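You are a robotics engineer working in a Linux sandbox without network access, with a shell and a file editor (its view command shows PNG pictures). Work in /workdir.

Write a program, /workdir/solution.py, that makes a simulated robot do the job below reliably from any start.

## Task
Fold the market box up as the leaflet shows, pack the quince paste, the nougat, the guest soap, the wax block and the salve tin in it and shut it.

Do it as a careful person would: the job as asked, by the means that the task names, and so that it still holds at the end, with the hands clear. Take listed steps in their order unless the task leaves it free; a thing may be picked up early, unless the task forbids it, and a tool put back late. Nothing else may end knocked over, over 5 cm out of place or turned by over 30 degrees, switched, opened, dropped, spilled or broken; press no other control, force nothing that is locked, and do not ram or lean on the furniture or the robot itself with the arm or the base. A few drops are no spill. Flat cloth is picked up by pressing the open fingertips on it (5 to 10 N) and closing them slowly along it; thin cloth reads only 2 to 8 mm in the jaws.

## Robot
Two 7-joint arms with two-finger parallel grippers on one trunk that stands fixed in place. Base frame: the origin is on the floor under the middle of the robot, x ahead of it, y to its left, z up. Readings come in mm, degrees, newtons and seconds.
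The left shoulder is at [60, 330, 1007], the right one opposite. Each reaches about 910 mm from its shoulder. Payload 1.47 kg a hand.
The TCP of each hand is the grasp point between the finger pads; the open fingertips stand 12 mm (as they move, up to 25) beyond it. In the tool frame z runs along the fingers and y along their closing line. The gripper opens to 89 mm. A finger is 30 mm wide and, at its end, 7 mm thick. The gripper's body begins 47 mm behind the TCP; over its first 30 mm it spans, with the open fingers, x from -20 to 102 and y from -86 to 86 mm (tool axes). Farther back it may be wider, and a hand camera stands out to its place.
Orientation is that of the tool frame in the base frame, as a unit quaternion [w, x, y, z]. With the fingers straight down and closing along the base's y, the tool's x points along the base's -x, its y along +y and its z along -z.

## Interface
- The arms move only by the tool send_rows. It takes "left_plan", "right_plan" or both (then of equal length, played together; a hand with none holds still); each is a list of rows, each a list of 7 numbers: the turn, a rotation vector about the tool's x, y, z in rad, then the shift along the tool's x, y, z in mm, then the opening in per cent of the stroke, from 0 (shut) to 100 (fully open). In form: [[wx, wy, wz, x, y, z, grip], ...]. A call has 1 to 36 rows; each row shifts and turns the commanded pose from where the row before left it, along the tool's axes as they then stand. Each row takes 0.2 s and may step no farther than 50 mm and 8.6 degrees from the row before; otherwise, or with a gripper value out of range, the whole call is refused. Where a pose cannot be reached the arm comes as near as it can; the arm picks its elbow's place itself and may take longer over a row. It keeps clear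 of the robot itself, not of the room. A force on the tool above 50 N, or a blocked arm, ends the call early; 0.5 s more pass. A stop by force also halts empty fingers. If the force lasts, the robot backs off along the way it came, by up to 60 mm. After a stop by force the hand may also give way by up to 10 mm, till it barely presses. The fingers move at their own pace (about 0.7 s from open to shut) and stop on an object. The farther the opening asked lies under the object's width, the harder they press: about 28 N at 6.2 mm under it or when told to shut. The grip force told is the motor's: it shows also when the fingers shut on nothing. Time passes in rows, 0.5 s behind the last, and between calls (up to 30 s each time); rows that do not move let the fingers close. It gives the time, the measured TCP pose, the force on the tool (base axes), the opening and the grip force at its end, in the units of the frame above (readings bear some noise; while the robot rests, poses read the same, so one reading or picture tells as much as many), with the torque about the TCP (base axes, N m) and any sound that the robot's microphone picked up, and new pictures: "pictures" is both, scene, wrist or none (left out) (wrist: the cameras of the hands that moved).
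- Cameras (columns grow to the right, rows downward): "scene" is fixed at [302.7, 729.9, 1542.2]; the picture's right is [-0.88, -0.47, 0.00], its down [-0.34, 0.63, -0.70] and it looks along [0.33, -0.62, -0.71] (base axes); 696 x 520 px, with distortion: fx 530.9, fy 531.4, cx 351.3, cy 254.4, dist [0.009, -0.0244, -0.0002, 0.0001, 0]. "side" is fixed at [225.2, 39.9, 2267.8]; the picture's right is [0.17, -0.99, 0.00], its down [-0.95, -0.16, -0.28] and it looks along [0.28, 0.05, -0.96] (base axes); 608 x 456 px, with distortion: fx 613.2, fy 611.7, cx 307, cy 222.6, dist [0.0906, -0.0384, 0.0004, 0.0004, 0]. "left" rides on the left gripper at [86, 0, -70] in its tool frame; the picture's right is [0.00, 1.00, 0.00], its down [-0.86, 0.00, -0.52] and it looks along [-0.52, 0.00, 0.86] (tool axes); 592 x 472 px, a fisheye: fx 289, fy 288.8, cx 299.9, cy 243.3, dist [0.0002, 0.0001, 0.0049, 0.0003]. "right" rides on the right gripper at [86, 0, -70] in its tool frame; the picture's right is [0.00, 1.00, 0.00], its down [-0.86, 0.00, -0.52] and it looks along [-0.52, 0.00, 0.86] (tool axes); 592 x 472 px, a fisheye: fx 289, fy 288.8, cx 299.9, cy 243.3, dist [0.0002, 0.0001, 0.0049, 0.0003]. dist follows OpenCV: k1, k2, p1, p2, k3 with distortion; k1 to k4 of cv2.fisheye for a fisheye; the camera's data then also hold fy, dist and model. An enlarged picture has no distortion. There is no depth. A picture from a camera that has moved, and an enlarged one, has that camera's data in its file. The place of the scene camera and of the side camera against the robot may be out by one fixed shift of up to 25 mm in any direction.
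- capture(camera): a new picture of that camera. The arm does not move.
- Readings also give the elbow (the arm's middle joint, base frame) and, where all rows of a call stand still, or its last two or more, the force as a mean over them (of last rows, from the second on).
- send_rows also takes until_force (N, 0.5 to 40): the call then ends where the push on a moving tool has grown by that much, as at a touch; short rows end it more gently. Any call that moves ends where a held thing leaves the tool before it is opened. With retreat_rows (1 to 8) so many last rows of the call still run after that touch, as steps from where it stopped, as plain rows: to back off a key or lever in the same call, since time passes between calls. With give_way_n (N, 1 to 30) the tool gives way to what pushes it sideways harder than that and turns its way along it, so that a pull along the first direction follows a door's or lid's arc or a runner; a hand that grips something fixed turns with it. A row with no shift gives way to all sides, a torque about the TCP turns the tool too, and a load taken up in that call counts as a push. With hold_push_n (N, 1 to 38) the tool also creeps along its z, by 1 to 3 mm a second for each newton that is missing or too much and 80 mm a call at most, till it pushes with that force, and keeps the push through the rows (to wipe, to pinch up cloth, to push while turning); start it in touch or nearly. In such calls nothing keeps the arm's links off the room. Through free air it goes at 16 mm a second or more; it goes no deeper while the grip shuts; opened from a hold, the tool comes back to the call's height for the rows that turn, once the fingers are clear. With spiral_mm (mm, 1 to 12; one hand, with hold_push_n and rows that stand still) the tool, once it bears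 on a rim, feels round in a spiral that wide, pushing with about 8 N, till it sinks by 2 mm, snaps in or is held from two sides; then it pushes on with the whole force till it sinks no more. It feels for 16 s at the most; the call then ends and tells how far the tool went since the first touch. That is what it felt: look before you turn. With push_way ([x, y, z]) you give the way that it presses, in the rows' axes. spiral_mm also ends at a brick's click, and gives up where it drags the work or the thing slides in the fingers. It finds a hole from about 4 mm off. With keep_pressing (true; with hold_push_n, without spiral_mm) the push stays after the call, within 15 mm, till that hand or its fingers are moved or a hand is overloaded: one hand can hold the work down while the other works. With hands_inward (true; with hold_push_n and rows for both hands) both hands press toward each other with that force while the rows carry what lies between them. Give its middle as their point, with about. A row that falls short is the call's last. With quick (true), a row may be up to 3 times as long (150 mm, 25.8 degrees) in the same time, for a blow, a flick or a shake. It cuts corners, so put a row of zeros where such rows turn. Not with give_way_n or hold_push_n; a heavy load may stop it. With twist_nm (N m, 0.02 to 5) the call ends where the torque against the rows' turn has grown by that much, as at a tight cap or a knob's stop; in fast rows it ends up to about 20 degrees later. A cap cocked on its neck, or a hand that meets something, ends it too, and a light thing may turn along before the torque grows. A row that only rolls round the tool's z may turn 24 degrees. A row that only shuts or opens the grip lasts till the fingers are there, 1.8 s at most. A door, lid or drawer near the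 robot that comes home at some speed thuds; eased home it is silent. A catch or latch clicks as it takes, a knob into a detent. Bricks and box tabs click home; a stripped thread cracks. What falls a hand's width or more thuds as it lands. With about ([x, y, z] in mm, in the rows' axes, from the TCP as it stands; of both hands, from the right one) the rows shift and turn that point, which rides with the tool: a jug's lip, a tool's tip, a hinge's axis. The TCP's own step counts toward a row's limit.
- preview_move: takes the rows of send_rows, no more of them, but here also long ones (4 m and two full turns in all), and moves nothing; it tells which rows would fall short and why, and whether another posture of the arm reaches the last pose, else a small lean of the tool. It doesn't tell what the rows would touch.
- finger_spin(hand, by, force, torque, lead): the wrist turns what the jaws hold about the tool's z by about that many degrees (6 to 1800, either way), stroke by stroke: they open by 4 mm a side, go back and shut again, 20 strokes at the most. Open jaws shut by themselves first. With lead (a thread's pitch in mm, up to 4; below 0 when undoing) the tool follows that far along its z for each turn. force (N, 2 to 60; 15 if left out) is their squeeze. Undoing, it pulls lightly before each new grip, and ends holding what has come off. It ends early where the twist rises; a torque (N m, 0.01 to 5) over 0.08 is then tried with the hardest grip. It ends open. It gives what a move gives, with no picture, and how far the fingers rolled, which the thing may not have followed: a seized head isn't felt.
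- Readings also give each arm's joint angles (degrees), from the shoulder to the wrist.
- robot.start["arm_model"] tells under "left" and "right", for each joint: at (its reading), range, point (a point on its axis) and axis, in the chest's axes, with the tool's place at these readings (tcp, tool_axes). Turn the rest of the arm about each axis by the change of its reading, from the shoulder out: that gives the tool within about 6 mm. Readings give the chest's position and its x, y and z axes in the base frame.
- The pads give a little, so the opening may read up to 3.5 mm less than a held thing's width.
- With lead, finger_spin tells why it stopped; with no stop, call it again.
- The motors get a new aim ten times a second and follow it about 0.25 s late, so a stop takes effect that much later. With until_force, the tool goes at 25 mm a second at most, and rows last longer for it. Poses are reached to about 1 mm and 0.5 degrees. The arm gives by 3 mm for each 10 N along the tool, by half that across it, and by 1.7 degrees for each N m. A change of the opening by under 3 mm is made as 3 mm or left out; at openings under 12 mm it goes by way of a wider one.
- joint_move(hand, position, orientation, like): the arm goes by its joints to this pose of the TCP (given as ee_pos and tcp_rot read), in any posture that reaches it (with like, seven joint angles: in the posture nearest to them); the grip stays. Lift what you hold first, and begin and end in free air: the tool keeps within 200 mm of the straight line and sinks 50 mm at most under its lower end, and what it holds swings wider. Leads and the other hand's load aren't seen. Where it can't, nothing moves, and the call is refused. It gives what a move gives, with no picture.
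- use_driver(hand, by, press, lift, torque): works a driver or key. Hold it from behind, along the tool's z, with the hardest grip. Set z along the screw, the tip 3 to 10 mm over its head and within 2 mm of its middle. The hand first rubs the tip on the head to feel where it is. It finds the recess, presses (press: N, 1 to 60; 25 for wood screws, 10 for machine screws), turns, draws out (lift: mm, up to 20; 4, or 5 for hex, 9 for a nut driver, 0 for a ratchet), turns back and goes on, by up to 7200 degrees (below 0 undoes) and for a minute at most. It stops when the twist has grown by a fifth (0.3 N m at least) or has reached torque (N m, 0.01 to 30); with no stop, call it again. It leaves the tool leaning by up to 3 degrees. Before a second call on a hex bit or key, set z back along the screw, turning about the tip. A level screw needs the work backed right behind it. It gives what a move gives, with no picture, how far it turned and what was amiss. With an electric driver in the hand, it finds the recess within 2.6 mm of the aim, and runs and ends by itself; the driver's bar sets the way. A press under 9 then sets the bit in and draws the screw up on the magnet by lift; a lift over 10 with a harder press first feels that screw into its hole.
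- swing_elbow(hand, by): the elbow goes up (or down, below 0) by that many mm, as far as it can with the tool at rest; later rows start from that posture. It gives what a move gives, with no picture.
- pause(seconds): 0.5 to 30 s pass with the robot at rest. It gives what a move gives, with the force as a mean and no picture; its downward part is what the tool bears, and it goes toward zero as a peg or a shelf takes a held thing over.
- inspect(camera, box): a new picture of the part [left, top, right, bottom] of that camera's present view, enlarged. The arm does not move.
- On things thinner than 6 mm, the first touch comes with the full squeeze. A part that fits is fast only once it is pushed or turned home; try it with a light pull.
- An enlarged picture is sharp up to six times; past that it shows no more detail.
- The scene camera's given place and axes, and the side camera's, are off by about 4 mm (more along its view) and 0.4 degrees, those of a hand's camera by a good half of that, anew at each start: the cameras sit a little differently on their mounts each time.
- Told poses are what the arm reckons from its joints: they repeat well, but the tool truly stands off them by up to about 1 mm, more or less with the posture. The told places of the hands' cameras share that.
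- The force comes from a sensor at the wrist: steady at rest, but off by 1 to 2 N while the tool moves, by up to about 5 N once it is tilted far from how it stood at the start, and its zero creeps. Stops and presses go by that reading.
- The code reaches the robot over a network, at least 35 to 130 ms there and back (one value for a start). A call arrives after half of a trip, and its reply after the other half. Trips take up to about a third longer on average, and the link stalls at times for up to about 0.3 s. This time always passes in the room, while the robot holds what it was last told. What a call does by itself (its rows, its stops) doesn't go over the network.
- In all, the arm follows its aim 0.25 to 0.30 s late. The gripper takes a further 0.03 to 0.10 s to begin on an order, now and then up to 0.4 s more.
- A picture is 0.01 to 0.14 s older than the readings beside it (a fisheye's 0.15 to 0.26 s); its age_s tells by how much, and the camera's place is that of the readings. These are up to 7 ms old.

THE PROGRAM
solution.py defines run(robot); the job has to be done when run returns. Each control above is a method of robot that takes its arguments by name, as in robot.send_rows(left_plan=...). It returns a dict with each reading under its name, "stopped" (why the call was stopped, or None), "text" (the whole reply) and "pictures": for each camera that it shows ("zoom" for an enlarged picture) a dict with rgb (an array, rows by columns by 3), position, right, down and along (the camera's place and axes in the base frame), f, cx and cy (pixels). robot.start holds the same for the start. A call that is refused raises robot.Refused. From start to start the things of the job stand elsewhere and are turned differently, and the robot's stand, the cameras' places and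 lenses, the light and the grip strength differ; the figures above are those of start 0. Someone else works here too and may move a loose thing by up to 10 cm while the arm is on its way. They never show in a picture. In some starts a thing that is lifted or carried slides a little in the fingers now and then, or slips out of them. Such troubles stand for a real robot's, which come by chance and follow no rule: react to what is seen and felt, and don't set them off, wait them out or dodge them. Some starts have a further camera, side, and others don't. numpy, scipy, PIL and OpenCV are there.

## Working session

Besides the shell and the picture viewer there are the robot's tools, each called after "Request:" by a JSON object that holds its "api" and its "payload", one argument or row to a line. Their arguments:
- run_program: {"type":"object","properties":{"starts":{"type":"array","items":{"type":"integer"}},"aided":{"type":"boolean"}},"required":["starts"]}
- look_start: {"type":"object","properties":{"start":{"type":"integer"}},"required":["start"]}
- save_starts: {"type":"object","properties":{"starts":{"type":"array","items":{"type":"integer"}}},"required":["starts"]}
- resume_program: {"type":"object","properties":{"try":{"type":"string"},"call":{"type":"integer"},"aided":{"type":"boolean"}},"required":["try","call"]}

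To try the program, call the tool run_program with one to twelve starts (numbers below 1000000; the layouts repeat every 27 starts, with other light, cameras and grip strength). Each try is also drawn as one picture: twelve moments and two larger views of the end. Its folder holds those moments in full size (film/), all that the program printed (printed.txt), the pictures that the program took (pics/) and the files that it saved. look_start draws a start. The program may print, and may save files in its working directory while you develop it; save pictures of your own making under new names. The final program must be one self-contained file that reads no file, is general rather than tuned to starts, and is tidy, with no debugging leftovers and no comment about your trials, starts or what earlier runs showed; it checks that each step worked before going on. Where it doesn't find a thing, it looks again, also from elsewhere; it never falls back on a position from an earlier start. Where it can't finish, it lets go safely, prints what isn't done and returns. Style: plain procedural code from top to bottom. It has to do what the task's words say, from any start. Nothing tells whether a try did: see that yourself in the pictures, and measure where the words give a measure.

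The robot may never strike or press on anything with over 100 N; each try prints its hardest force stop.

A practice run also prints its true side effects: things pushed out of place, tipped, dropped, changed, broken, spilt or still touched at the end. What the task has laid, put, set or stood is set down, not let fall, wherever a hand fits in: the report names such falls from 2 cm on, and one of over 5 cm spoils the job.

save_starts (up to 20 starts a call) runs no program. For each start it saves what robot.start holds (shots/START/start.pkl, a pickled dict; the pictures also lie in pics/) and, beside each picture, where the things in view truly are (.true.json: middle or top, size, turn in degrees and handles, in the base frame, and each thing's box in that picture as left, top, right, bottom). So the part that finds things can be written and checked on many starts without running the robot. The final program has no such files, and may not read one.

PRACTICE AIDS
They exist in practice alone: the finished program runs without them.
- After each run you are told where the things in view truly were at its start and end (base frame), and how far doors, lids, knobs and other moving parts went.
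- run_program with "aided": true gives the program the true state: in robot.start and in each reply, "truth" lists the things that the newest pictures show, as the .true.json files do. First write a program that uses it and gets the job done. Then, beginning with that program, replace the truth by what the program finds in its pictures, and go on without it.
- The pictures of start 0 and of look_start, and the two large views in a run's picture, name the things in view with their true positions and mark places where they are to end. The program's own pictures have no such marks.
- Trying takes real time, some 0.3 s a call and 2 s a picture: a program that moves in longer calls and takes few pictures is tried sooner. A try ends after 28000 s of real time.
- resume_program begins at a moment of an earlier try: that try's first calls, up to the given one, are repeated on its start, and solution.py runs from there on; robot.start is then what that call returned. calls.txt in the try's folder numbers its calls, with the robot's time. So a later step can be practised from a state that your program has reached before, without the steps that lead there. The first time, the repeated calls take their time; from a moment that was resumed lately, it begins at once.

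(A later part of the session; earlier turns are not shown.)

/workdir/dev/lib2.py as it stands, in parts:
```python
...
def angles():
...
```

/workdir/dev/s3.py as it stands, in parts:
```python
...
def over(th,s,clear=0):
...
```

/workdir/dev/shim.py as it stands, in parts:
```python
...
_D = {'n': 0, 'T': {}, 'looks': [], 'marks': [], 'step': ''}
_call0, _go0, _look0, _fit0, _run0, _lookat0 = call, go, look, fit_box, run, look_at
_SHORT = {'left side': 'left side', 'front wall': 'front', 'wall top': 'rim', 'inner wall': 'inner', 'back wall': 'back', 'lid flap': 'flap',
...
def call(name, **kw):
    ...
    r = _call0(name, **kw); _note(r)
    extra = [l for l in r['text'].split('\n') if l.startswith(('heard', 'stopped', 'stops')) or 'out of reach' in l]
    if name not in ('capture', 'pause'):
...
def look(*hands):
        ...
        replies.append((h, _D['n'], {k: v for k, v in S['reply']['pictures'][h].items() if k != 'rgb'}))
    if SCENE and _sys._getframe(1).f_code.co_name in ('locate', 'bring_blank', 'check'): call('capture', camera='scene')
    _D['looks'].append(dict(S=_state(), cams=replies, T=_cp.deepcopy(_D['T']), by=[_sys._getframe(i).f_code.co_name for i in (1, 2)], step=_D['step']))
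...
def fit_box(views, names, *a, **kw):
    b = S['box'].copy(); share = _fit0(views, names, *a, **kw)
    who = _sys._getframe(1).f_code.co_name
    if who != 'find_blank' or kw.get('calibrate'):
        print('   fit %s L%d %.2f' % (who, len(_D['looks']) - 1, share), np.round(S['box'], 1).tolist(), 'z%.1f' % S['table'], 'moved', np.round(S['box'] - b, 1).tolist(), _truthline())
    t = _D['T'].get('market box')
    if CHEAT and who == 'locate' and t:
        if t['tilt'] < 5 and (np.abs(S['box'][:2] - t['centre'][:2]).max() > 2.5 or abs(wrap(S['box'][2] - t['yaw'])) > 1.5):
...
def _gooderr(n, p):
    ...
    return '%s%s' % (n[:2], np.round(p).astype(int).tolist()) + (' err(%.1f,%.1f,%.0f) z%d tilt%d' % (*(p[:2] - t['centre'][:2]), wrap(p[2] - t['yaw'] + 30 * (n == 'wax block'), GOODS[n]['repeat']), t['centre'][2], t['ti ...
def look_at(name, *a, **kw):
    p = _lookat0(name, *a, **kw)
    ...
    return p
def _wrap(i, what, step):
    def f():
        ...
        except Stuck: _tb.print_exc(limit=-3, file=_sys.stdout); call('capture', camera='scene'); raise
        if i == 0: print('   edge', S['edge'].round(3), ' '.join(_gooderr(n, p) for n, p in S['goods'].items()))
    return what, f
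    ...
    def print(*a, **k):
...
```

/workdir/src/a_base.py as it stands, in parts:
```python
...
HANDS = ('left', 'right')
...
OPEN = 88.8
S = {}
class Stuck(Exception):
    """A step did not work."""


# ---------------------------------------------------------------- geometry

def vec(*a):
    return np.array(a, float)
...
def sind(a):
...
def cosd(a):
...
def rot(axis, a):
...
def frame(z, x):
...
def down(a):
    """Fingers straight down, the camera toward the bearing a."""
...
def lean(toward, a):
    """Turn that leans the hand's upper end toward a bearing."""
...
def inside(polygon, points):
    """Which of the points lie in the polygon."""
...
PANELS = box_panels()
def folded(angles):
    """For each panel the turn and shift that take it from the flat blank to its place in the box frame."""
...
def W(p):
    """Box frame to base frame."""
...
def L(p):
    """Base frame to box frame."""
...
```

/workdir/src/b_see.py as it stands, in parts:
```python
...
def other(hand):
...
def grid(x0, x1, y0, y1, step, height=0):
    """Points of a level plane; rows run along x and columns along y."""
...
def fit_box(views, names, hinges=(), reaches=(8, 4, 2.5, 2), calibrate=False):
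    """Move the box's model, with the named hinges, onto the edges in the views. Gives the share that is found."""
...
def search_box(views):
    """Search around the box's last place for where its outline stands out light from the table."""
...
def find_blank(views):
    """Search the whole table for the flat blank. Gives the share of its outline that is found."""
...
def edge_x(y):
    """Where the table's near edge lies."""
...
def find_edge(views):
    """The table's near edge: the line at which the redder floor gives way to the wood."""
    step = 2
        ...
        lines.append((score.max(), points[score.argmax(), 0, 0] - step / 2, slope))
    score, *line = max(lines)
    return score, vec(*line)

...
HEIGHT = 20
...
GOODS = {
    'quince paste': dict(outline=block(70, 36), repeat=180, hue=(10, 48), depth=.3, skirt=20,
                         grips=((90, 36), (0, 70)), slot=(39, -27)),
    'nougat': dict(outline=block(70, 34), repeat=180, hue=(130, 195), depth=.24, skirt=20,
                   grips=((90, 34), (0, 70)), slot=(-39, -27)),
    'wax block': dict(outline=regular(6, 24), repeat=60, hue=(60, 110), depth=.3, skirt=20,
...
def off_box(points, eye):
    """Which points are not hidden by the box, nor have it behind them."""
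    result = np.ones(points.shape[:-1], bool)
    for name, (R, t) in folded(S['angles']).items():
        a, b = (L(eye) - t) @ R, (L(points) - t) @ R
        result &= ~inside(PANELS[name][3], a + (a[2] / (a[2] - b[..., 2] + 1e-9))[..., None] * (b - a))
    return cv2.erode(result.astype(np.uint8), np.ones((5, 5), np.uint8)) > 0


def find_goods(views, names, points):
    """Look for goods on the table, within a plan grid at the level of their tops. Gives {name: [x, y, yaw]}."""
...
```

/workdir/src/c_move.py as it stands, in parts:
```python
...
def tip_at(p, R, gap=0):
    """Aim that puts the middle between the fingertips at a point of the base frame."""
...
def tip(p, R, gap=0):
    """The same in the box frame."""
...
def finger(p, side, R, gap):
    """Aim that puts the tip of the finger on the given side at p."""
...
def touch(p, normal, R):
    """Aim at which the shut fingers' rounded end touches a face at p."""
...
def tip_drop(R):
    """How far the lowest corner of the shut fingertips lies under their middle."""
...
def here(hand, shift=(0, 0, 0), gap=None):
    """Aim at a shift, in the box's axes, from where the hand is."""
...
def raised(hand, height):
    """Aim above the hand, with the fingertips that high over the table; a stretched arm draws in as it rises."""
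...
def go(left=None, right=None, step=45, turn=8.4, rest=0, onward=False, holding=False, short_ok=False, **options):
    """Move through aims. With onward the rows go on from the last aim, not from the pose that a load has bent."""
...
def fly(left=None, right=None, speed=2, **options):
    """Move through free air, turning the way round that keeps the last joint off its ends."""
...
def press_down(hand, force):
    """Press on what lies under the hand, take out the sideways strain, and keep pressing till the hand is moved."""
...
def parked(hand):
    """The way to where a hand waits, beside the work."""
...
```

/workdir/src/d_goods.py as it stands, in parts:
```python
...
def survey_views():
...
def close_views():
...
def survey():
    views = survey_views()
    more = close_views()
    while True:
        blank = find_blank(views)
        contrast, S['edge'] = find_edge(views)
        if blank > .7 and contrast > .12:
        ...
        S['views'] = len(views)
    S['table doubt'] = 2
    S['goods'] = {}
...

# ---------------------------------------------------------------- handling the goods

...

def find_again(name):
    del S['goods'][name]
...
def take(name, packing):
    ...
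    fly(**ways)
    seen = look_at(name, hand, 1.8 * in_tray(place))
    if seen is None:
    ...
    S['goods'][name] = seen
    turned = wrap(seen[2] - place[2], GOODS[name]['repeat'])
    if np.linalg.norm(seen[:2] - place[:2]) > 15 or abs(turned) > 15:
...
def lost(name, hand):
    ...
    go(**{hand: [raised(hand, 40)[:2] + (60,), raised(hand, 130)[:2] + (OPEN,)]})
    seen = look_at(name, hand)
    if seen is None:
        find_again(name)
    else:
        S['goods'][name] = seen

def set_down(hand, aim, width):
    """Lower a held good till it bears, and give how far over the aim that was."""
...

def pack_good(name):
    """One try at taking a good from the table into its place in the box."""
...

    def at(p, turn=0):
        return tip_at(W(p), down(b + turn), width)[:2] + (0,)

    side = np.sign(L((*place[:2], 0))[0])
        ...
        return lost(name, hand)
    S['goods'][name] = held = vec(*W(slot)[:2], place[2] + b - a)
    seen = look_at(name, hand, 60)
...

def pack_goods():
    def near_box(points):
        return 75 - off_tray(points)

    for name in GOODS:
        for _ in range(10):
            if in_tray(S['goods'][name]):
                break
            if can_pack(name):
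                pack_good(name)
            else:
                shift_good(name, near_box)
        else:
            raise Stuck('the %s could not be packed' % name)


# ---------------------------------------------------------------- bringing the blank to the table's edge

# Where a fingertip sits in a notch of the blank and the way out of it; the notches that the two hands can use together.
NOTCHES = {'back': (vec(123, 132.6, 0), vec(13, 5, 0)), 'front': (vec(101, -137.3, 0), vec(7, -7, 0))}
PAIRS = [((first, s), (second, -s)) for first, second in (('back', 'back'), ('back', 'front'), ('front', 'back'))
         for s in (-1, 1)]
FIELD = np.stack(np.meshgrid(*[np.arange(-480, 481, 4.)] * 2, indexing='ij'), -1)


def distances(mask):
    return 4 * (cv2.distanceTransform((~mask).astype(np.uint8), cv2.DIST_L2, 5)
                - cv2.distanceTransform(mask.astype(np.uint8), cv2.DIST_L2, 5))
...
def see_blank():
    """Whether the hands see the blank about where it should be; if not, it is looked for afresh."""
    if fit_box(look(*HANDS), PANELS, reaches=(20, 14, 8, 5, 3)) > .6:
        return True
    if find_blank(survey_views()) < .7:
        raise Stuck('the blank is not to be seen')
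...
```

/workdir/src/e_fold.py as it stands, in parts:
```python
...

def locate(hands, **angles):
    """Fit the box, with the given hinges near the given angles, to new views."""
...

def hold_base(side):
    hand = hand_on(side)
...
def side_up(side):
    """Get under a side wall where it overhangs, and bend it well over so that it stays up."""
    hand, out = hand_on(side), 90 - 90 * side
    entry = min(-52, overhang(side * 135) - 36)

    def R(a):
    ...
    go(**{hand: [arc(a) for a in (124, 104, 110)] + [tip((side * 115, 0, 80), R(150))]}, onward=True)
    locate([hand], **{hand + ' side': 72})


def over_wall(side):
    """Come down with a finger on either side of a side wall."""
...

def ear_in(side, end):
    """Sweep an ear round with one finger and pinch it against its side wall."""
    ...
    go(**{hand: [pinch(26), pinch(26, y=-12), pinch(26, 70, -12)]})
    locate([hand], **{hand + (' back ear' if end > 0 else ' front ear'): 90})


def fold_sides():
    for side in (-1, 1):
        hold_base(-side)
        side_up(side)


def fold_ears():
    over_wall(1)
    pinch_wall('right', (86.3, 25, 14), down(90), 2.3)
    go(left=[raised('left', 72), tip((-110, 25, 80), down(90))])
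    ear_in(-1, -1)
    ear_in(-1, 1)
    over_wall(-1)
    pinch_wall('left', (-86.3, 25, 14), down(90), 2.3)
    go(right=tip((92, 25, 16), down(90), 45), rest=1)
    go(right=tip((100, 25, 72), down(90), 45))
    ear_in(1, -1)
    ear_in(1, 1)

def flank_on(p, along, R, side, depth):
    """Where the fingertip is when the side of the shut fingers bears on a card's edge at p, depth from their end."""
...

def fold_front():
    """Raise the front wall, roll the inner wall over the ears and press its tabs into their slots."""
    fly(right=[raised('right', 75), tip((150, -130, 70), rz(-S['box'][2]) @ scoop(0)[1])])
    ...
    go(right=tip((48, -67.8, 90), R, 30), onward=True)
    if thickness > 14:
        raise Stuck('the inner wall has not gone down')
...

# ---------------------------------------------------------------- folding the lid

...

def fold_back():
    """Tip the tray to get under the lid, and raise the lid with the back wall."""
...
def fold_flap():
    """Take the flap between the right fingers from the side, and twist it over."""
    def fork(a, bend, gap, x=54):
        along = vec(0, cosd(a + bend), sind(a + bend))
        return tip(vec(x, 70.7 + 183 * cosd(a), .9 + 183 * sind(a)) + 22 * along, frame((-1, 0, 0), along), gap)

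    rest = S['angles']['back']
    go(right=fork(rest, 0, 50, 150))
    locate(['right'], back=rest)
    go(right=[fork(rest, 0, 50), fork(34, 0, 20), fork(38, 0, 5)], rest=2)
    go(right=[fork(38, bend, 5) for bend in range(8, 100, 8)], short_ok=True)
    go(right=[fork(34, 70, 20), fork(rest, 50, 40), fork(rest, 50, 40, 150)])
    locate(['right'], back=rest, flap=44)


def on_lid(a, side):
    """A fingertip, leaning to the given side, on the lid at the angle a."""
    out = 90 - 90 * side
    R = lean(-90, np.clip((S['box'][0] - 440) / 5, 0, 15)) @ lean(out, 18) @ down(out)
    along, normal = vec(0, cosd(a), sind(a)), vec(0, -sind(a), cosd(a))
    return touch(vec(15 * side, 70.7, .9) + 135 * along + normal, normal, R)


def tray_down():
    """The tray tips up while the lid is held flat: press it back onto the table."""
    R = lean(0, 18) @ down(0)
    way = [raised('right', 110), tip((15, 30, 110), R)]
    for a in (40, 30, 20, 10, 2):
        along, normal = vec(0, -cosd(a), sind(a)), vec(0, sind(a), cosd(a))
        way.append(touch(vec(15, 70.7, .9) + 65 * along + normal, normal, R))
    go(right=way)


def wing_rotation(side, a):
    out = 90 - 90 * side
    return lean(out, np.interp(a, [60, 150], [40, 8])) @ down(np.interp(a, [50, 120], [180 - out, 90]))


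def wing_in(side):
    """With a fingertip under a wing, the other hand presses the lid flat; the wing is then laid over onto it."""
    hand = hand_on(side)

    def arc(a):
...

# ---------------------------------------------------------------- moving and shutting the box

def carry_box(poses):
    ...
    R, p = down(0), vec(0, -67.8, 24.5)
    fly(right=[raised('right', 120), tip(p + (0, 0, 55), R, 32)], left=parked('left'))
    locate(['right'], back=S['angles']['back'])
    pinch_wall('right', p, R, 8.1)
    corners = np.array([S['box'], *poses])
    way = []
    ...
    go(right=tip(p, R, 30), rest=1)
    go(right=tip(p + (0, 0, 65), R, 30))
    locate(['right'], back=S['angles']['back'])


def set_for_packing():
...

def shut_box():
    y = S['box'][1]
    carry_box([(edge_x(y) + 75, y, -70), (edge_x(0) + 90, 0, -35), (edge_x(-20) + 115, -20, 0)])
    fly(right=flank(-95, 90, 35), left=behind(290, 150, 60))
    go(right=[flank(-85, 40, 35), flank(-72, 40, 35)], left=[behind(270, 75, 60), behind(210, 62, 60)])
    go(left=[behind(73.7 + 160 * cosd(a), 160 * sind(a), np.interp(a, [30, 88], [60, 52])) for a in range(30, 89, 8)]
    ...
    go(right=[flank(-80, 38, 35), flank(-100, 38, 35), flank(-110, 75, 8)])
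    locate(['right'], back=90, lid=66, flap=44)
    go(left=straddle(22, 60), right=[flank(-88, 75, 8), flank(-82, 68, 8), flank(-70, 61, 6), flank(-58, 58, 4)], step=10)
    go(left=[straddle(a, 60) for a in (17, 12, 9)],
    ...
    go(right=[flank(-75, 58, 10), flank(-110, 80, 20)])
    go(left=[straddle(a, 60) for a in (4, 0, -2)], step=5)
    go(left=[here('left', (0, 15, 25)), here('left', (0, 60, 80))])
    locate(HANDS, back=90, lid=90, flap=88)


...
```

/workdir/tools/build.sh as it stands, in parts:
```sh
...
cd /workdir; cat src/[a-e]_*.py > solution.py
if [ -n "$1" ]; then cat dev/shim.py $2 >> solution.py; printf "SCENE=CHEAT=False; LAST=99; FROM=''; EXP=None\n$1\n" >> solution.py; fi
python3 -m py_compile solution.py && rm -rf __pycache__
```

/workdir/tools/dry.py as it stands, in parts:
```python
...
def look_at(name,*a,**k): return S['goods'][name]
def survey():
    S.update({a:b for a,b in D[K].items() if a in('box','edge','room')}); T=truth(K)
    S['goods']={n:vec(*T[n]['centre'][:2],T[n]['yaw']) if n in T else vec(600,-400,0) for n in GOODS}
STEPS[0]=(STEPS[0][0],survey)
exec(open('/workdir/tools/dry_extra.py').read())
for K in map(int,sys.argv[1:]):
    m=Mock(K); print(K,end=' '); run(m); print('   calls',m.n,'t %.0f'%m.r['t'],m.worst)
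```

```bash
cd /workdir; python3 - <<'E'
def cut(s,a,b,new=''):
    i=s.index(a); j=s.index(b,i); return s[:i]+new+s[j:]
def rep(s,a,b):
    assert a in s,a; return s.replace(a,b,1)
# ---- c_move: locating helpers
s=open('src/c_move.py').read()
s+='''

def locate(views, *hinges):
    """Fit the box and the named hinges to views; nothing is changed where they don't show it about as expected."""
    before = S['box'], dict(S['angles'])
    if fit_box(views, PANELS, hinges) > .6:
        return True
    S['box'], S['angles'] = before
    return False


def overview(*hands):
    """Find the box from well above it, even if it has been moved. Gives the views."""
    for height in (250, 310):
        fly(**{hand: [raised(hand, 170), tip((100 * s, 80, height), down(90 - 60 * s), S['gap'][hand])]
               for hand, s in zip(HANDS, (-1, 1)) if hand in hands})
        views = look(*hands)
        before = S['box']
        if locate(views) or search_box(views) > .55:
            return views
        S['box'] = before
    raise Stuck('the box is not to be seen')


def bent_within(views, hinge, low, high):
    """Whether a hinge is seen to stand between two angles."""
    S['angles'][hinge] = scan_hinge(views, hinge)
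    return low < S['angles'][hinge] < high


def persist(what, attempt, *arguments):
    """Repeat an attempt till its own check shows that it has worked."""
    if not any(attempt(*arguments) for _ in range(3)):
        raise Stuck(what)
'''
open('src/c_move.py','w').write(s)

s=open('src/e_fold.py').read()
s=cut(s,'def locate(hands','def hold_base')
s=rep(s,"""    hand, out = hand_on(side), 90 - 90 * side
    entry =""","""    hand, out = hand_on(side), 90 - 90 * side
    hold_base(-side)
    entry =""")
s=rep(s,"    locate([hand], **{hand + ' side': 72})\n","""    views = look(hand)
    S['angles'][hand + ' side'] = 70
    locate(views)
    return bent_within(views, hand + ' side', 55, 100)
""")
s=cut(s,'def over_wall','def ear_in','''def pinch_wall(hand, p, R, thickness, lean_out=0):
    """Grip a wall from above; its top may lean out along the box's x."""
    go(**{hand: [tip(np.add(p, (lean_out, 0, z)), R, 45) for z in (55, 15)] + [tip(p, R, 32)]}, step=25)
    go(**{hand: tip(p, R)}, rest=2)
    if abs(gap_of(hand) - thickness) > 1.5:
        raise Stuck('a wall of the box is not in the grip')


def hold_side(side):
    """Hold a side wall upright."""
    pinch_wall(hand_on(side), (side * 86.3, 25, 14), down(90), 2.3, side * 6)
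    S['angles'][hand_on(side) + ' side'] = 90


''')
s=rep(s,"    locate([hand], **{hand + (' back ear' if end > 0 else ' front ear'): 90})\n","""    views, ear = look(hand), hand + (' back ear' if end > 0 else ' front ear')
    S['angles'][ear] = 88
    locate(views)
    return bent_within(views, ear, 70, 115)
""")
s=cut(s,'def fold_sides():','def flank_on','''def fold_sides():
    for side in (-1, 1):
        persist('a side wall does not stay up', side_up, side)


def fold_ears():
    for side in (-1, 1):
        hand = hand_on(side)
        hold_side(-side)
        go(**{hand: here(hand, (0, 0, 2), 45 * (gap_of(hand) > 1))}, rest=1)
        go(**{hand: [raised(hand, 72), tip((side * 110, 25, 80), down(90), 45)]})
        S['angles'][hand + ' side'] = 70
        for end in (-1, 1):
            persist('an ear does not stay in', ear_in, side, end)


''')
s=rep(s,'''def fold_front():
    """Raise the front wall, roll the inner wall over the ears and press its tabs into their slots."""''','''def front_over():
    """Raise the front wall, roll the inner wall over the ears and squeeze the two together."""''')
s=cut(s,"    if thickness > 14:","# ---------------------------------------------------------------- folding the lid",'''    return 5 < thickness < 12


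def tabs_home():
    """Press on the front wall's rim till the inner wall's tabs are in their slots."""
    R = lean(-45, 12) @ down(0)
    go(right=[tip((40, -68, 80), R), tip((30, -68, 62), R)], rest=1)
    reply = go(right=tip((30, -68, 44), R), step=4, until_force=15)
    go(right=tip((50, -75, 90), R))
    views = look('right')
    return locate(views) and 'click' in reply['text']


def fold_front():
    persist('the inner wall does not go down', front_over)
    S['angles'].update({'front': 90, 'rim': 85, 'inner': 95, 'left side': 90, 'right side': 90},
                       **{name: 90 for name in PANELS if 'ear' in name})
    locate(look('right'))
    persist("the inner wall's tabs do not click home", tabs_home)


''')
s=cut(s,'def fold_back():','# ---------------------------------------------------------------- moving and shutting','''def fork(a, bend, gap, x=54):
    """The right fingers round the flap from the side, with the back wall at the angle a."""
    along = vec(0, cosd(a + bend), sind(a + bend))
    return tip(vec(x, 70.7 + 183 * cosd(a), .9 + 183 * sind(a)) + 22 * along, frame((-1, 0, 0), along), gap)


def back_up(grip, R):
    """Tip the tray to get under the lid, and raise the lid with the back wall."""
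    pivot = vec(0, max(-70.7, overhang()), 0)
    tipped = rot((1, 0, 0), np.degrees(44 / (195 - pivot[1])))
    go(left=tip(pivot + tipped @ (grip - pivot), tipped @ R), turn=4)
    go(right=[lid_edge(14, 40), lid_edge(14)], step=30)
    go(left=tip(grip - (0, 0, 1), R), turn=4)
    go(right=[lid_edge(a) for a in range(20, 98, 11)], step=30)
    go(right=[lid_edge(a) for a in (80, 65, 50, 35, 25)], step=35)
    go(right=[here('right', (45, 0, 30)), fork(31, 0, 50, 150)])
    if bent_within(look('right'), 'back', 20, 45):
        return True
    go(right=tip((180, 190, 70), lid_edge(0)[1]))
    return False


def fold_back():
    R, grip = down(-90), vec(-86.3, 0, 24)
    go(left=here('left', gap=32), rest=1)
    go(left=raised('left', 65))
    fly(left=tip(grip + (0, 0, 55), R, 45), right=[raised('right', 120), tip((180, 190, 70), lid_edge(0)[1])])
    if not locate(look(*HANDS)):
        raise Stuck('the tray is not where it was folded')
    pinch_wall('left', grip, R, 2.3)
    persist('the back wall does not stay up', back_up, grip, R)


def flap_in():
    """Take the flap between the right fingers and twist it over."""
    rest = S['angles']['back']
    go(right=[fork(rest, 0, 50, 150), fork(rest, 0, 50), fork(34, 0, 20), fork(38, 0, 5)], rest=2)
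    go(right=[fork(38, bend, 5) for bend in range(8, 100, 8)], short_ok=True)
    go(right=[fork(34, 70, 20), fork(rest, 50, 40), fork(rest, 50, 40, 150)])
    go(right=fork(rest, 44, 60, 170))
    return bent_within(look('right'), 'flap', 30, 75)


def fold_flap():
    persist("the lid's flap does not stay in", flap_in)
    go(left=here('left', gap=40), right=tip((190, 190, 150), lid_edge(0)[1]), rest=1)


def on_lid(a, side):
    """Two spread fingers, leaning to the given side, on the lid at the angle a."""
    R = lean(90 - 90 * side, 24) @ down(90 - 90 * side)
    return finger((side * 22, 70.7 + 145 * cosd(a), 2 + 145 * sind(a) + tip_drop(R)), (0, 1, 0), R, 54)


def tray_down(side):
    """The tray tips up while the lid is held flat: press it back onto the table."""
    hand, R = hand_on(side), lean(90 - 90 * side, 18) @ down(90 - 90 * side)
    way = [raised(hand, 110), tip((side * 15, 30, 110), R)]
    for a in (40, 30, 20, 10, 3):
        along, normal = vec(0, -cosd(a), sind(a)), vec(0, sind(a), cosd(a))
        way.append(touch(vec(side * 15, 70.7, .9) + 65 * along + normal, normal, R))
    go(**{hand: way})


def wing_in(side):
    """With a fingertip under a wing, the other hand presses the lid flat; the wing is then laid over onto it."""
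    hand, helper, out = hand_on(side), hand_on(-side), 90 - 90 * side

    def R(a):
        return lean(out, np.interp(a, [60, 150], [40, 14])) @ down(np.interp(a, [50, 120], [180 - out, 90]))

    def arc(a):
        along, normal = vec(side * cosd(a), 0, sind(a)), vec(side * sind(a), 0, -cosd(a))
        return touch(vec(side * 82, 195, 1) + 33 * along + normal, normal, R(a))

    fly(**{hand: [raised(hand, 130), tip((side * 170, 195, 130), R(0)), tip((side * 160, 195, 45), R(0))],
           helper: [raised(helper, 130), on_lid(55, -side)]})
    go(**{hand: [tip((side * x, 195, 12), R(0)) for x in (152, 108)]})
    go(**{helper: [on_lid(a, -side) for a in np.linspace(40, 0, 7)]}, step=20)
    press_down(helper, 22)
    go(**{hand: [arc(a) for a in range(50, 171, 12)]}, step=30)
    go(**{hand: here(hand, (0, 0, -20))}, step=4, until_force=15)
    go(**{hand: [arc(a) for a in (160, 140, 120, 100)] + [tip((side * 120, 195, 90), R(150))]})
    go(**{helper: [raised(helper, 70), tip((-side * 170, 150, 130), on_lid(0, -side)[1])]})
    tray_down(side)
    S['angles'].update({'back': 29, hand + ' wing': 92})
    return bent_within(overview(*HANDS), hand + ' wing', 72, 118)


def fold_wings():
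    for side in (1, -1):
        persist('a wing of the lid does not stay in', wing_in, side)


''')
s=cut(s,"    fly(right=[raised('right', 120), tip(p + (0, 0, 55), R, 32)]","    corners = np.array","""    for _ in range(2):
        fly(right=[raised('right', 120), tip(p + (0, 0, 55), R, 45)], left=parked('left'))
        if locate(look('right')):
            break
        overview(*HANDS)
    pinch_wall('right', p, R, 8.1)
""")
s=rep(s,"""    go(right=tip(p + (0, 0, 65), R, 30))
    locate(['right'], back=S['angles']['back'])
""","""    go(right=tip(p + (0, 0, 65), R, 30))
    if not locate(look('right')):
        overview(*HANDS)
""")
s=rep(s,"""def shut_box():
    y = S['box'][1]
    carry_box([(edge_x(y) + 75, y, -70), (edge_x(0) + 90, 0, -35), (edge_x(-20) + 115, -20, 0)])
    fly(right=flank(-95, 90, 35), left=behind(290, 150, 60))
""","""def lid_down():
    \"\"\"Push the back wall up and the lid over, while the right fingers steady the box and then steer the flap in.\"\"\"
    fly(right=[raised('right', 90), flank(-95, 90, 35)], left=[raised('left', 170), behind(290, 150, 60)])
""")
s=rep(s,"    locate(['right'], back=90, lid=66, flap=44)\n","    S['angles'].update(back=90, lid=66)\n    locate(look('right'), 'lid', 'flap')\n")
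s=rep(s,"for a in (4, 0, -2)]","for a in (4, 1, -1)]")
s=rep(s,"    locate(HANDS, back=90, lid=90, flap=88)\n","""    S['angles'].update(back=89, lid=92, flap=87)
    views = look(*HANDS)
    return locate(views) and bent_within(views, 'lid', 85, 100)


def shut_box():
    y = S['box'][1]
    carry_box([(edge_x(y) + 75, y, -70), (edge_x(0) + 90, 0, -35), (edge_x(-20) + 115, -20, 0)])
    persist('the lid does not stay shut', lid_down)
""")
open('src/e_fold.py','w').write(s)

s=open('src/d_goods.py').read()
s=cut(s,'def survey():','# ---------------------------------------------------------------- handling','''def survey():
    views = survey_views()
    for more in close_views():
        pass
    

''') if 0 else s
s=cut(s,"    views = survey_views()\n    more","    S['table doubt'] = 2","""    views = survey_views()
    more = close_views()
    while find_blank(views) < .7 or find_edge(views) < .12:
        views += next(more, None) or give_up("the blank or the table's edge is not to be seen")
""")
s=cut(s,"    S['goods'][name] = held =","def pack_goods():","""    if not locate(look(hand)):
        overview(other(hand))
    for inward in (0, 9, 18):
        slot[0] = GOODS[name]['slot'][0] - inward * np.sign(slot[0])
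        go(**{hand: at(slot + over)}, holding=True)
        if not still_held(hand, width) or set_down(hand, at(slot), width) < 30:
            break
        go(**{hand: here(hand, (0, 0, 8))}, holding=True)
    else:
        raise Stuck('the %s does not go down into the box' % name)
    if not still_held(hand, width):
        return lost(name, hand)
    go(**{hand: here(hand, gap=width + 5)}, rest=1)
    go(**{hand: raised(hand, 110)})
    S['goods'][name] = vec(*W(slot)[:2], place[2] + b - a)
    recheck(look(hand), [name])


""")
s=rep(s,"""    def at(p, turn=0):
        return tip_at(W(p), down(b + turn), width)[:2] + (0,)
""","""    def at(p):
        return tip_at(W(p), down(b), width)[:2] + (0,)
""")
s=rep(s,"def find_again(name):","""def recheck(views, names):
    \"\"\"Bring the places of goods up to date where the views show them. Gives the names of those not seen.\"\"\"
    missing = []
    for name in names:
        x, y, _ = S['goods'][name]
        seen = find_goods(views, [name], grid(x - 140, x + 140, y - 140, y + 140, 1.25, HEIGHT))
        S['goods'].update(seen)
        missing += [name] * (not seen)
    return missing


def find_again(name):""")
s=cut(s,"def look_at(name","def recheck(")
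s=cut(s,"    seen = look_at(name, hand, 1.8 * in_tray(place))","    turned =","""    if recheck(look(hand), [name]):
        find_again(name)
        return None
    seen = S['goods'][name]
""")
s=cut(s,"    seen = look_at(name, hand)\n    if seen is None:\n        find_again(name)\n    else:","def set_down","""    if recheck(look(hand), [name]):
        find_again(name)


""")
s=cut(s,"    seen = look_at(name, hand)\n    if seen is None:\n        return find_again","def pack_good(name)","""    if recheck(look(hand), [name]):
        find_again(name)


""")
s=cut(s,"def pack_goods():","# ---------------------------------------------------------------- bringing",'''def pack_goods():
    def near_box(points):
        return 75 - off_tray(points)

    for _ in range(3):
        for name in GOODS:
            for _ in range(10):
                if in_tray(S['goods'][name]):
                    break
                if can_pack(name):
                    pack_good(name)
                else:
                    shift_good(name, near_box)
            else:
                raise Stuck('the %s could not be packed' % name)
        fly(left=parked('left'), right=[raised('right', 130), tip((-5, 0, 130), down(0), OPEN)])
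        missing = recheck(look('right'), GOODS)
        if missing:
            missing = recheck(overview(*HANDS), missing)
        for name in missing:
            find_again(name)
        if all(map(in_tray, S['goods'].values())):
            return
    raise Stuck('the goods do not stay in the box')


''')
s=rep(s,"""    if fit_box(look(*HANDS), PANELS, reaches=(20, 14, 8, 5, 3)) > .6:
        return True
""","""    views = look(*HANDS)
    if fit_box(views, PANELS, reaches=(20, 14, 8, 5, 3)) > .6:
        recheck(views, [name for name, place in S['goods'].items() if field_at(FROM_BLANK, S['box'], place[None]) < 110])
        return True
""")
open('src/d_goods.py','w').write(s)

s=open('src/b_see.py').read()
s=rep(s,"""    score, *line = max(lines)
    return score, vec(*line)""","""    score, *S['edge'] = max(lines)
    return score""")
s=rep(s,'''"""The table's near edge: the line at which the redder floor gives way to the wood."""''','''"""Find the table's near edge, where the redder floor gives way to the wood. Gives how clear it is."""''')
s=rep(s,"""    result = np.ones(points.shape[:-1], bool)
    for name, (R, t) in folded(S['angles']).items():
        a, b = (L(eye) - t) @ R, (L(points) - t) @ R
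        result &= ~inside(PANELS[name][3], a + (a[2] / (a[2] - b[..., 2] + 1e-9))[..., None] * (b - a))
    return cv2.erode(result.astype(np.uint8), np.ones((5, 5), np.uint8)) > 0
""","""    result, local = np.ones(points.shape[:-1], bool), L(points)
    for name, (R, t) in folded(S['angles']).items():
        a, b = (L(eye) - t) @ R, (local - t) @ R
        result &= ~inside(PANELS[name][3], a + (a[2] / (a[2] - b[..., 2] + 1e-9))[..., None] * (b - a))
    within = (abs(local[..., :2]) < (84, 68)).all(-1) & ('back' in S['angles'])
    return (cv2.erode(result.astype(np.uint8), np.ones((5, 5), np.uint8)) > 0) | within
""")
s=rep(s,'"""Which points are not hidden by the box, nor have it behind them."""','"""Which points lie in the tray, or else are neither hidden by the box nor have it behind them."""')
open('src/b_see.py','w').write(s)
s=open('src/a_base.py').read()
s=rep(s,'''    """A step did not work."""
''','''    """A step did not work."""


def give_up(reason):
    raise Stuck(reason)
''')
open('src/a_base.py','w').write(s)

s=open('dev/shim.py').read()
s=rep(s,"_call0, _go0, _look0, _fit0, _run0, _lookat0 = call, go, look, fit_box, run, look_at","_call0, _go0, _look0, _fit0, _run0, _recheck0, _scan0 = call, go, look, fit_box, run, recheck, scan_hinge")
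s=cut(s,"def look_at(name","def _wrap(","""def recheck(views, names):
    m = _recheck0(views, names)
    if names: print('   see L%d' % (len(_D['looks']) - 1), ' '.join(n + ' NONE' if n in m else _gooderr(n, S['goods'][n]) for n in names))
    return m
def scan_hinge(views, h):
    a = _scan0(views, h); t = _D['T'].get(h, {})
    print('   scan L%d %s %d true %s%s' % (len(_D['looks']) - 1, h, a, t.get('now'), ' OLD' * (t.get('t', 0) < S['reply']['t'] - 3)))
    return a
""")
s=rep(s,"in ('locate', 'bring_blank', 'check'): call","not in ('survey_views', 'close_views', 'see_blank', 'take', 'pack_good', 'shift_good'): call")
s=rep(s,"    who = _sys._getframe(1).f_code.co_name\n","    who = _sys._getframe(1).f_code.co_name\n    if who == 'locate': who = '@' + _sys._getframe(2).f_code.co_name\n")
s=rep(s,"CHEAT and who == 'locate'","CHEAT and who[0] == '@'")
s=rep(s,"S['edge'].round(3)","np.round(S['edge'], 3)")
s=rep(s,"or 'out of reach' in l]","or 'out of reach' in l or 'other arm' in l]")
open('dev/shim.py','w').write(s)
E
cat tools/dry.py | head -70; grep -n "find_edge\|look_at" tools/*.py | head
```

```text
# dry run of the whole program on a mock robot: catches Python errors and refused rows; reports arm strain
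exec(open('/workdir/tools/dv.py').read())
import inspect
D=pickle.load(open('/workdir/view/surveys.pkl','rb'))
class Mock:
    class Refused(Exception): pass
    def __init__(s,k):
        s.start=pickle.load(open(f'/workdir/shots/{k}/start.pkl','rb')); s.r={a:b for a,b in s.start.items() if a!='pictures'}; s.n=0; s.rows=0; s.worst={}
    def reply(s,**k): s.n+=1; return dict(s.r,stopped=None,text='',**k)
    def pause(s,seconds): s.r['t']+=seconds; return s.reply()
    def capture(s,camera): return dict(stopped=None,text='',pictures=s.start['pictures'])
    def send_rows(s,left_plan=None,right_plan=None,quick=False,**o):
        assert set(o)<={'until_force','hold_push_n','keep_pressing','push_way','pictures'},o
        k=3 if quick else 1
        for h,pl in zip(HANDS,(left_plan,right_plan)):
            if pl is None: continue
            assert 1<=len(pl)<=36; p,R=pose(h,s.r); n=len(pl)
            for w in pl:
                assert np.linalg.norm(w[3:6])<=50*k and np.degrees(np.linalg.norm(w[:3]))<=8.6*k and 0<=w[6]<=100,w
                p=p+R@w[3:6]; R=R@cv2.Rodrigues(np.array(w[:3]))[0]
                d=np.linalg.norm(p-247*R[:,2]-SHOULDER[h])
                if d>718:
                    f=[x.function for x in inspect.stack()[1:6] if x.function not in('go','fly','call')][0]; s.worst[f+h[0]]=max(s.worst.get(f+h[0],0),round(d))
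            q=Rotation.from_matrix(R).as_quat(); s.r[h+'_ee_pos']=p; s.r[h+'_tcp_rot']=[q[3],*q[:3]]; s.r[h+'_finger_gap']=w[6]*.888
            tl,yaw=tilt_and_yaw(h,(p,R)); s.r[h+'_joint angles']=[0]*6+[(yaw-outward(h,p-247*R[:,2]))*(1 if h=='left' else -1)]
        s.r['t']+=.5+.2*n
        return s.reply()
def gap_of(hand):
    g=S['reply'][hand+'_finger_gap']; v=sys._getframe(1).f_locals
    return g if g>0 else v.get('width',v.get('thickness',8))
def look(*hands): S['robot'].n+=len(hands); return []
def fit_box(*a,**k): return .9
def look_at(name,*a,**k): return S['goods'][name]
def survey():
    S.update({a:b for a,b in D[K].items() if a in('box','edge','room')}); T=truth(K)
    S['goods']={n:vec(*T[n]['centre'][:2],T[n]['yaw']) if n in T else vec(600,-400,0) for n in GOODS}
STEPS[0]=(STEPS[0][0],survey)
exec(open('/workdir/tools/dry_extra.py').read())
for K in map(int,sys.argv[1:]):
    m=Mock(K); print(K,end=' '); run(m); print('   calls',m.n,'t %.0f'%m.r['t'],m.worst)
tools/dry.py:33:def look_at(name,*a,**k): return S['goods'][name]
tools/t2.py:5:    sc,S['edge']=find_edge(V); t=time.time()
```

```bash
cd /workdir && ls -la . src tools dev && wc -l src/*.py && cat src/a_*.py
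```

```text
.:
total 116
drwxr-xr-x 10 agent agent  4096 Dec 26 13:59 .
drwxr-xr-x 22 root  root   4096 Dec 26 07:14 ..
drwxr-xr-x  2 agent agent  4096 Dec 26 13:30 dev
drwxr-xr-x  2 agent agent  4096 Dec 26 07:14 pics
drwxr-xr-x 66 agent agent  4096 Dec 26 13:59 runs
drwxr-xr-x 42 agent agent  4096 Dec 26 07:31 shots
-rw-r--r--  1 agent agent 77815 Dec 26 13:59 solution.py
drwxr-xr-x  2 agent agent  4096 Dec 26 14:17 src
drwxr-xr-x  3 agent agent  4096 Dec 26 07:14 start0
drwxr-xr-x  2 agent agent  4096 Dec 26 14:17 tools
drwxr-xr-x  2 agent agent  4096 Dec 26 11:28 view

dev:
total 84
drwxr-xr-x  2 agent agent 4096 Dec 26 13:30 .
drwxr-xr-x 10 agent agent 4096 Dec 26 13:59 ..
-rw-r--r--  1 agent agent  932 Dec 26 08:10 e1.py
-rw-r--r--  1 agent agent 2103 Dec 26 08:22 e2.py
-rw-r--r--  1 agent agent 1047 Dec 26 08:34 e3.py
-rw-r--r--  1 agent agent  686 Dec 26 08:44 e4.py
-rw-r--r--  1 agent agent 2778 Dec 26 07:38 lib0.py
-rw-r--r--  1 agent agent 8449 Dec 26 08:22 lib1.py
-rw-r--r--  1 agent agent 9530 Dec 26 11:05 lib2.py
-rw-r--r--  1 agent agent   92 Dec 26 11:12 m.py
-rw-r--r--  1 agent agent 4598 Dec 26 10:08 s1.py
-rw-r--r--  1 agent agent 3648 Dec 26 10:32 s2.py
-rw-r--r--  1 agent agent 4026 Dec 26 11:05 s3.py
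-rw-r--r--  1 agent agent 7418 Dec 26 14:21 shim.py
-rw-r--r--  1 agent agent   28 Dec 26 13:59 x1.py

src:
total 96
drwxr-xr-x  2 agent agent  4096 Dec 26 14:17 .
drwxr-xr-x 10 agent agent  4096 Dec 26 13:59 ..
-rw-r--r--  1 agent agent  6260 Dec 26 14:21 a_base.py
-rw-r--r--  1 agent agent 21814 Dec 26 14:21 b_see.py
-rw-r--r--  1 agent agent  8513 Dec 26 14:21 c_move.py
-rw-r--r--  1 agent agent 22267 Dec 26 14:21 d_goods.py
-rw-r--r--  1 agent agent 16965 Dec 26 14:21 e_fold.py

tools:
total 84
drwxr-xr-x  2 agent agent 4096 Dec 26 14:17 .
drwxr-xr-x 10 agent agent 4096 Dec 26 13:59 ..
-rwxr-xr-x  1 agent agent  324 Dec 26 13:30 build.sh
-rw-r--r--  1 agent agent 1007 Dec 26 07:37 cam.py
-rw-r--r--  1 agent agent  496 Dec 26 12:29 crop.py
-rw-r--r--  1 agent agent 2459 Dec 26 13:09 dry.py
-rw-r--r--  1 agent agent    0 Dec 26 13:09 dry_extra.py
-rw-r--r--  1 agent agent 2238 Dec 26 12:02 dv.py
-rw-r--r--  1 agent agent  920 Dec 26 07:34 geom_truth.py
-rw-r--r--  1 agent agent  651 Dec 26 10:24 kin.py
-rwxr-xr-x  1 agent agent  235 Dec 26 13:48 last.sh
-rwxr-xr-x  1 agent agent  399 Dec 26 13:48 lg.sh
-rw-r--r--  1 agent agent  514 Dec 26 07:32 list_starts.py
-rw-r--r--  1 agent agent  641 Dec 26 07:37 mont.py
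-rw-r--r--  1 agent agent 2191 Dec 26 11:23 t1.py
-rw-r--r--  1 agent agent 1263 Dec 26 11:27 t2.py
-rw-r--r--  1 agent agent  549 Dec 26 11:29 t3.py
-rw-r--r--  1 agent agent 1326 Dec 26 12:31 t4.py
-rw-r--r--  1 agent agent  414 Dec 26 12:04 t5.py
-rw-r--r--  1 agent agent 1016 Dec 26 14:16 t6.py
-rw-r--r--  1 agent agent  726 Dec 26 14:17 t7.py
-rw-r--r--  1 agent agent  383 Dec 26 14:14 v.py
  190 src/a_base.py
  437 src/b_see.py
  202 src/c_move.py
  506 src/d_goods.py
  394 src/e_fold.py
 1729 total
"""Fold the market box, pack the five goods in it and shut it.

Box frame: origin in the middle of the base on the table, y toward the lid, z up.
Lengths are in mm and angles in degrees. A hand's aim is (TCP, rotation, opening).
"""
import re
import time

import cv2
import numpy as np
from scipy.optimize import least_squares
from scipy.spatial.transform import Rotation

HANDS = ('left', 'right')
SHOULDER = {'left': np.array([60., 330., 1007.]), 'right': np.array([60., -330., 1007.])}
OPEN = 88.8
S = {}


class Stuck(Exception):
    """A step did not work."""


def give_up(reason):
    raise Stuck(reason)


# ---------------------------------------------------------------- geometry

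def vec(*a):
    return np.array(a, float)


def unit(v):
    v = np.asarray(v, float)
    return v / (np.linalg.norm(v, axis=-1, keepdims=True) + 1e-12)


def sind(a):
    return np.sin(np.radians(a))


def cosd(a):
    return np.cos(np.radians(a))


def bearing(v):
    return np.degrees(np.arctan2(v[1], v[0]))


def wrap(a, period=360):
    return (a + period / 2) % period - period / 2


def rot(axis, a):
    return cv2.Rodrigues(unit(axis) * np.radians(a))[0]


def rz(a):
    return rot([0, 0, 1], a)


def frame(z, x):
    z = unit(z)
    x = unit(np.asarray(x, float) - z * (z @ x))
    return np.column_stack([x, np.cross(z, x), z])


def down(a):
    """Fingers straight down, the camera toward the bearing a."""
    return frame([0, 0, -1], [cosd(a), sind(a), 0])


def lean(toward, a):
    """Turn that leans the hand's upper end toward a bearing."""
    return rot([-sind(toward), cosd(toward), 0], a)


def inside(polygon, points):
    """Which of the points lie in the polygon."""
    x, y = points[..., 0], points[..., 1]
    result = np.zeros(x.shape, bool)
    for (x0, y0), (x1, y1) in zip(polygon, np.roll(polygon, -1, 0)):
        if y0 != y1:
            result ^= ((y0 > y) != (y1 > y)) & (x < x0 + (y - y0) * (x1 - x0) / (y1 - y0))
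    return result


def tip_ahead(gap):
    """How far the fingertips stand beyond the TCP."""
    return float(np.interp(gap, [0, 11, 22, 33, 44, 55, 66.7, 78, OPEN],
                           [24.9, 25.6, 25.8, 25.3, 24.2, 22.4, 20, 16.7, 12.5]))


def hand_blocks(gap):
    """The hand as blocks (low corner, high corner) in the tool frame."""
    t, g = tip_ahead(gap), gap / 2
    blocks = [((-26, -53, -170), (26, 53, -46)), ((-57, -25, -122), (0, 25, -82))]
    for s in (-1, 1):
        for y0, y1, z0, z1 in ((g, g + 7, t - 16, t), (g, g + 15, t - 50, t - 14),
                               (g - 8, g + 26, t - 62, t - 44), (10, 53 + .38 * gap, -70, t - 58)):
            blocks.append(((-16, min(s * y0, s * y1), z0), (16, max(s * y0, s * y1), z1)))
    return np.array(blocks, float)


# ---------------------------------------------------------------- the blank

def mirrored(points):
    return [(-x, y) for x, y in points]


def both_ways(points):
    return points + mirrored(points)[::-1]


def box_panels():
    """name: (parent, a point of the hinge, its axis, the outline as it lies flat)."""
    panels = {
        'base': (None, (0, 0), (1, 0), both_ways([(86.3, -70.7), (86.3, 70.7)])),
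        'front': ('base', (0, -70.7), (-1, 0), both_ways([(86, -70.7), (86, -121.1)])),
        'rim': ('front', (0, -121.1), (-1, 0), both_ways([(85, -121.1), (85, -126.8)])),
        'inner': ('rim', (0, -126.8), (-1, 0), both_ways([(84, -126.8), (81, -177.2)])),
        'back': ('base', (0, 70.7), (1, 0), both_ways([(86, 70.7), (86, 121.1)])),
        'lid': ('back', (0, 121.1), (1, 0), both_ways([(82.5, 121.1), (82.5, 253.7)])),
        'flap': ('lid', (0, 253.7), (1, 0), both_ways([(78, 253.7), (66, 296.4)]))}
    for side, s in (('right', 1), ('left', -1)):
        flip = list if s > 0 else mirrored
        panels[side + ' side'] = ('base', (s * 86.3, 0), (0, -s), flip(
            [(86.3, -67.6), (137, -67.6), (137, 67.6), (86.3, 67.6)]))
        panels[side + ' front ear'] = (side + ' side', (0, -67.6), (-1, 0), flip(
            [(89, -67.6), (89, -129), (125.3, -129), (135.3, -109), (135.3, -67.6)]))
        panels[side + ' back ear'] = (side + ' side', (0, 67.6), (1, 0), flip(
            [(89, 67.6), (89, 124.2), (125.3, 124.2), (135.3, 104.2), (135.3, 67.6)]))
        panels[side + ' wing'] = ('lid', (s * 82, 0), (0, -s), flip(
            [(82, 126.5), (91, 128), (100, 134), (108, 142), (117, 157), (125.5, 174), (125.5, 231), (82, 247.5)]))
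    return {name: (*p[:3], np.array(p[3], float)) for name, p in panels.items()}


PANELS = box_panels()


def folded(angles):
    """For each panel the turn and shift that take it from the flat blank to its place in the box frame."""
    places = {}
    for name, (parent, point, axis, _) in PANELS.items():
        R, t = places.get(parent, (np.eye(3), vec(0, 0, .9)))
        Q, p = rot([*axis, 0], angles.get(name, 0)), vec(*point, 0)
        places[name] = (R @ Q, t + R @ (p - Q @ p))
    return places


def on_blank(points):
    return np.any([inside(p[3], points) for p in PANELS.values()], 0)


def panel_edges(name, step=6):
    """Points along a panel's outline, their outward normals, and whether the flat blank ends there."""
    corners = PANELS[name][3]
    points, normals = [], []
    for a, b in zip(corners, np.roll(corners, -1, 0)):
        length = np.linalg.norm(b - a)
        normal = unit([b[1] - a[1], a[0] - b[0]])
        normal *= np.sign(normal @ (a - corners.mean(0)))
        count = int(length / step)
        points += [a + (b - a) * (i + .5) / count for i in range(count)]
        normals += [normal] * count
    points, normals = np.array(points), np.array(normals)
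    free = ~on_blank(points + 2 * normals) & ~on_blank(points + 6 * normals)
    return np.pad(points, ((0, 0), (0, 1))), np.pad(normals, ((0, 0), (0, 1))), free


EDGES = {name: panel_edges(name) for name in PANELS}
RIM = np.vstack([points[free, :2] for points, _, free in EDGES.values()])


def set_box(x, y, yaw):
    S['box'] = vec(x, y, yaw)


def W(p):
    """Box frame to base frame."""
    x, y, yaw = S['box']
    return np.asarray(p, float) @ rz(yaw).T + (x, y, S['table'])


def L(p):
    """Base frame to box frame."""
    x, y, yaw = S['box']
    return (np.asarray(p, float) - (x, y, S['table'])) @ rz(yaw)
```

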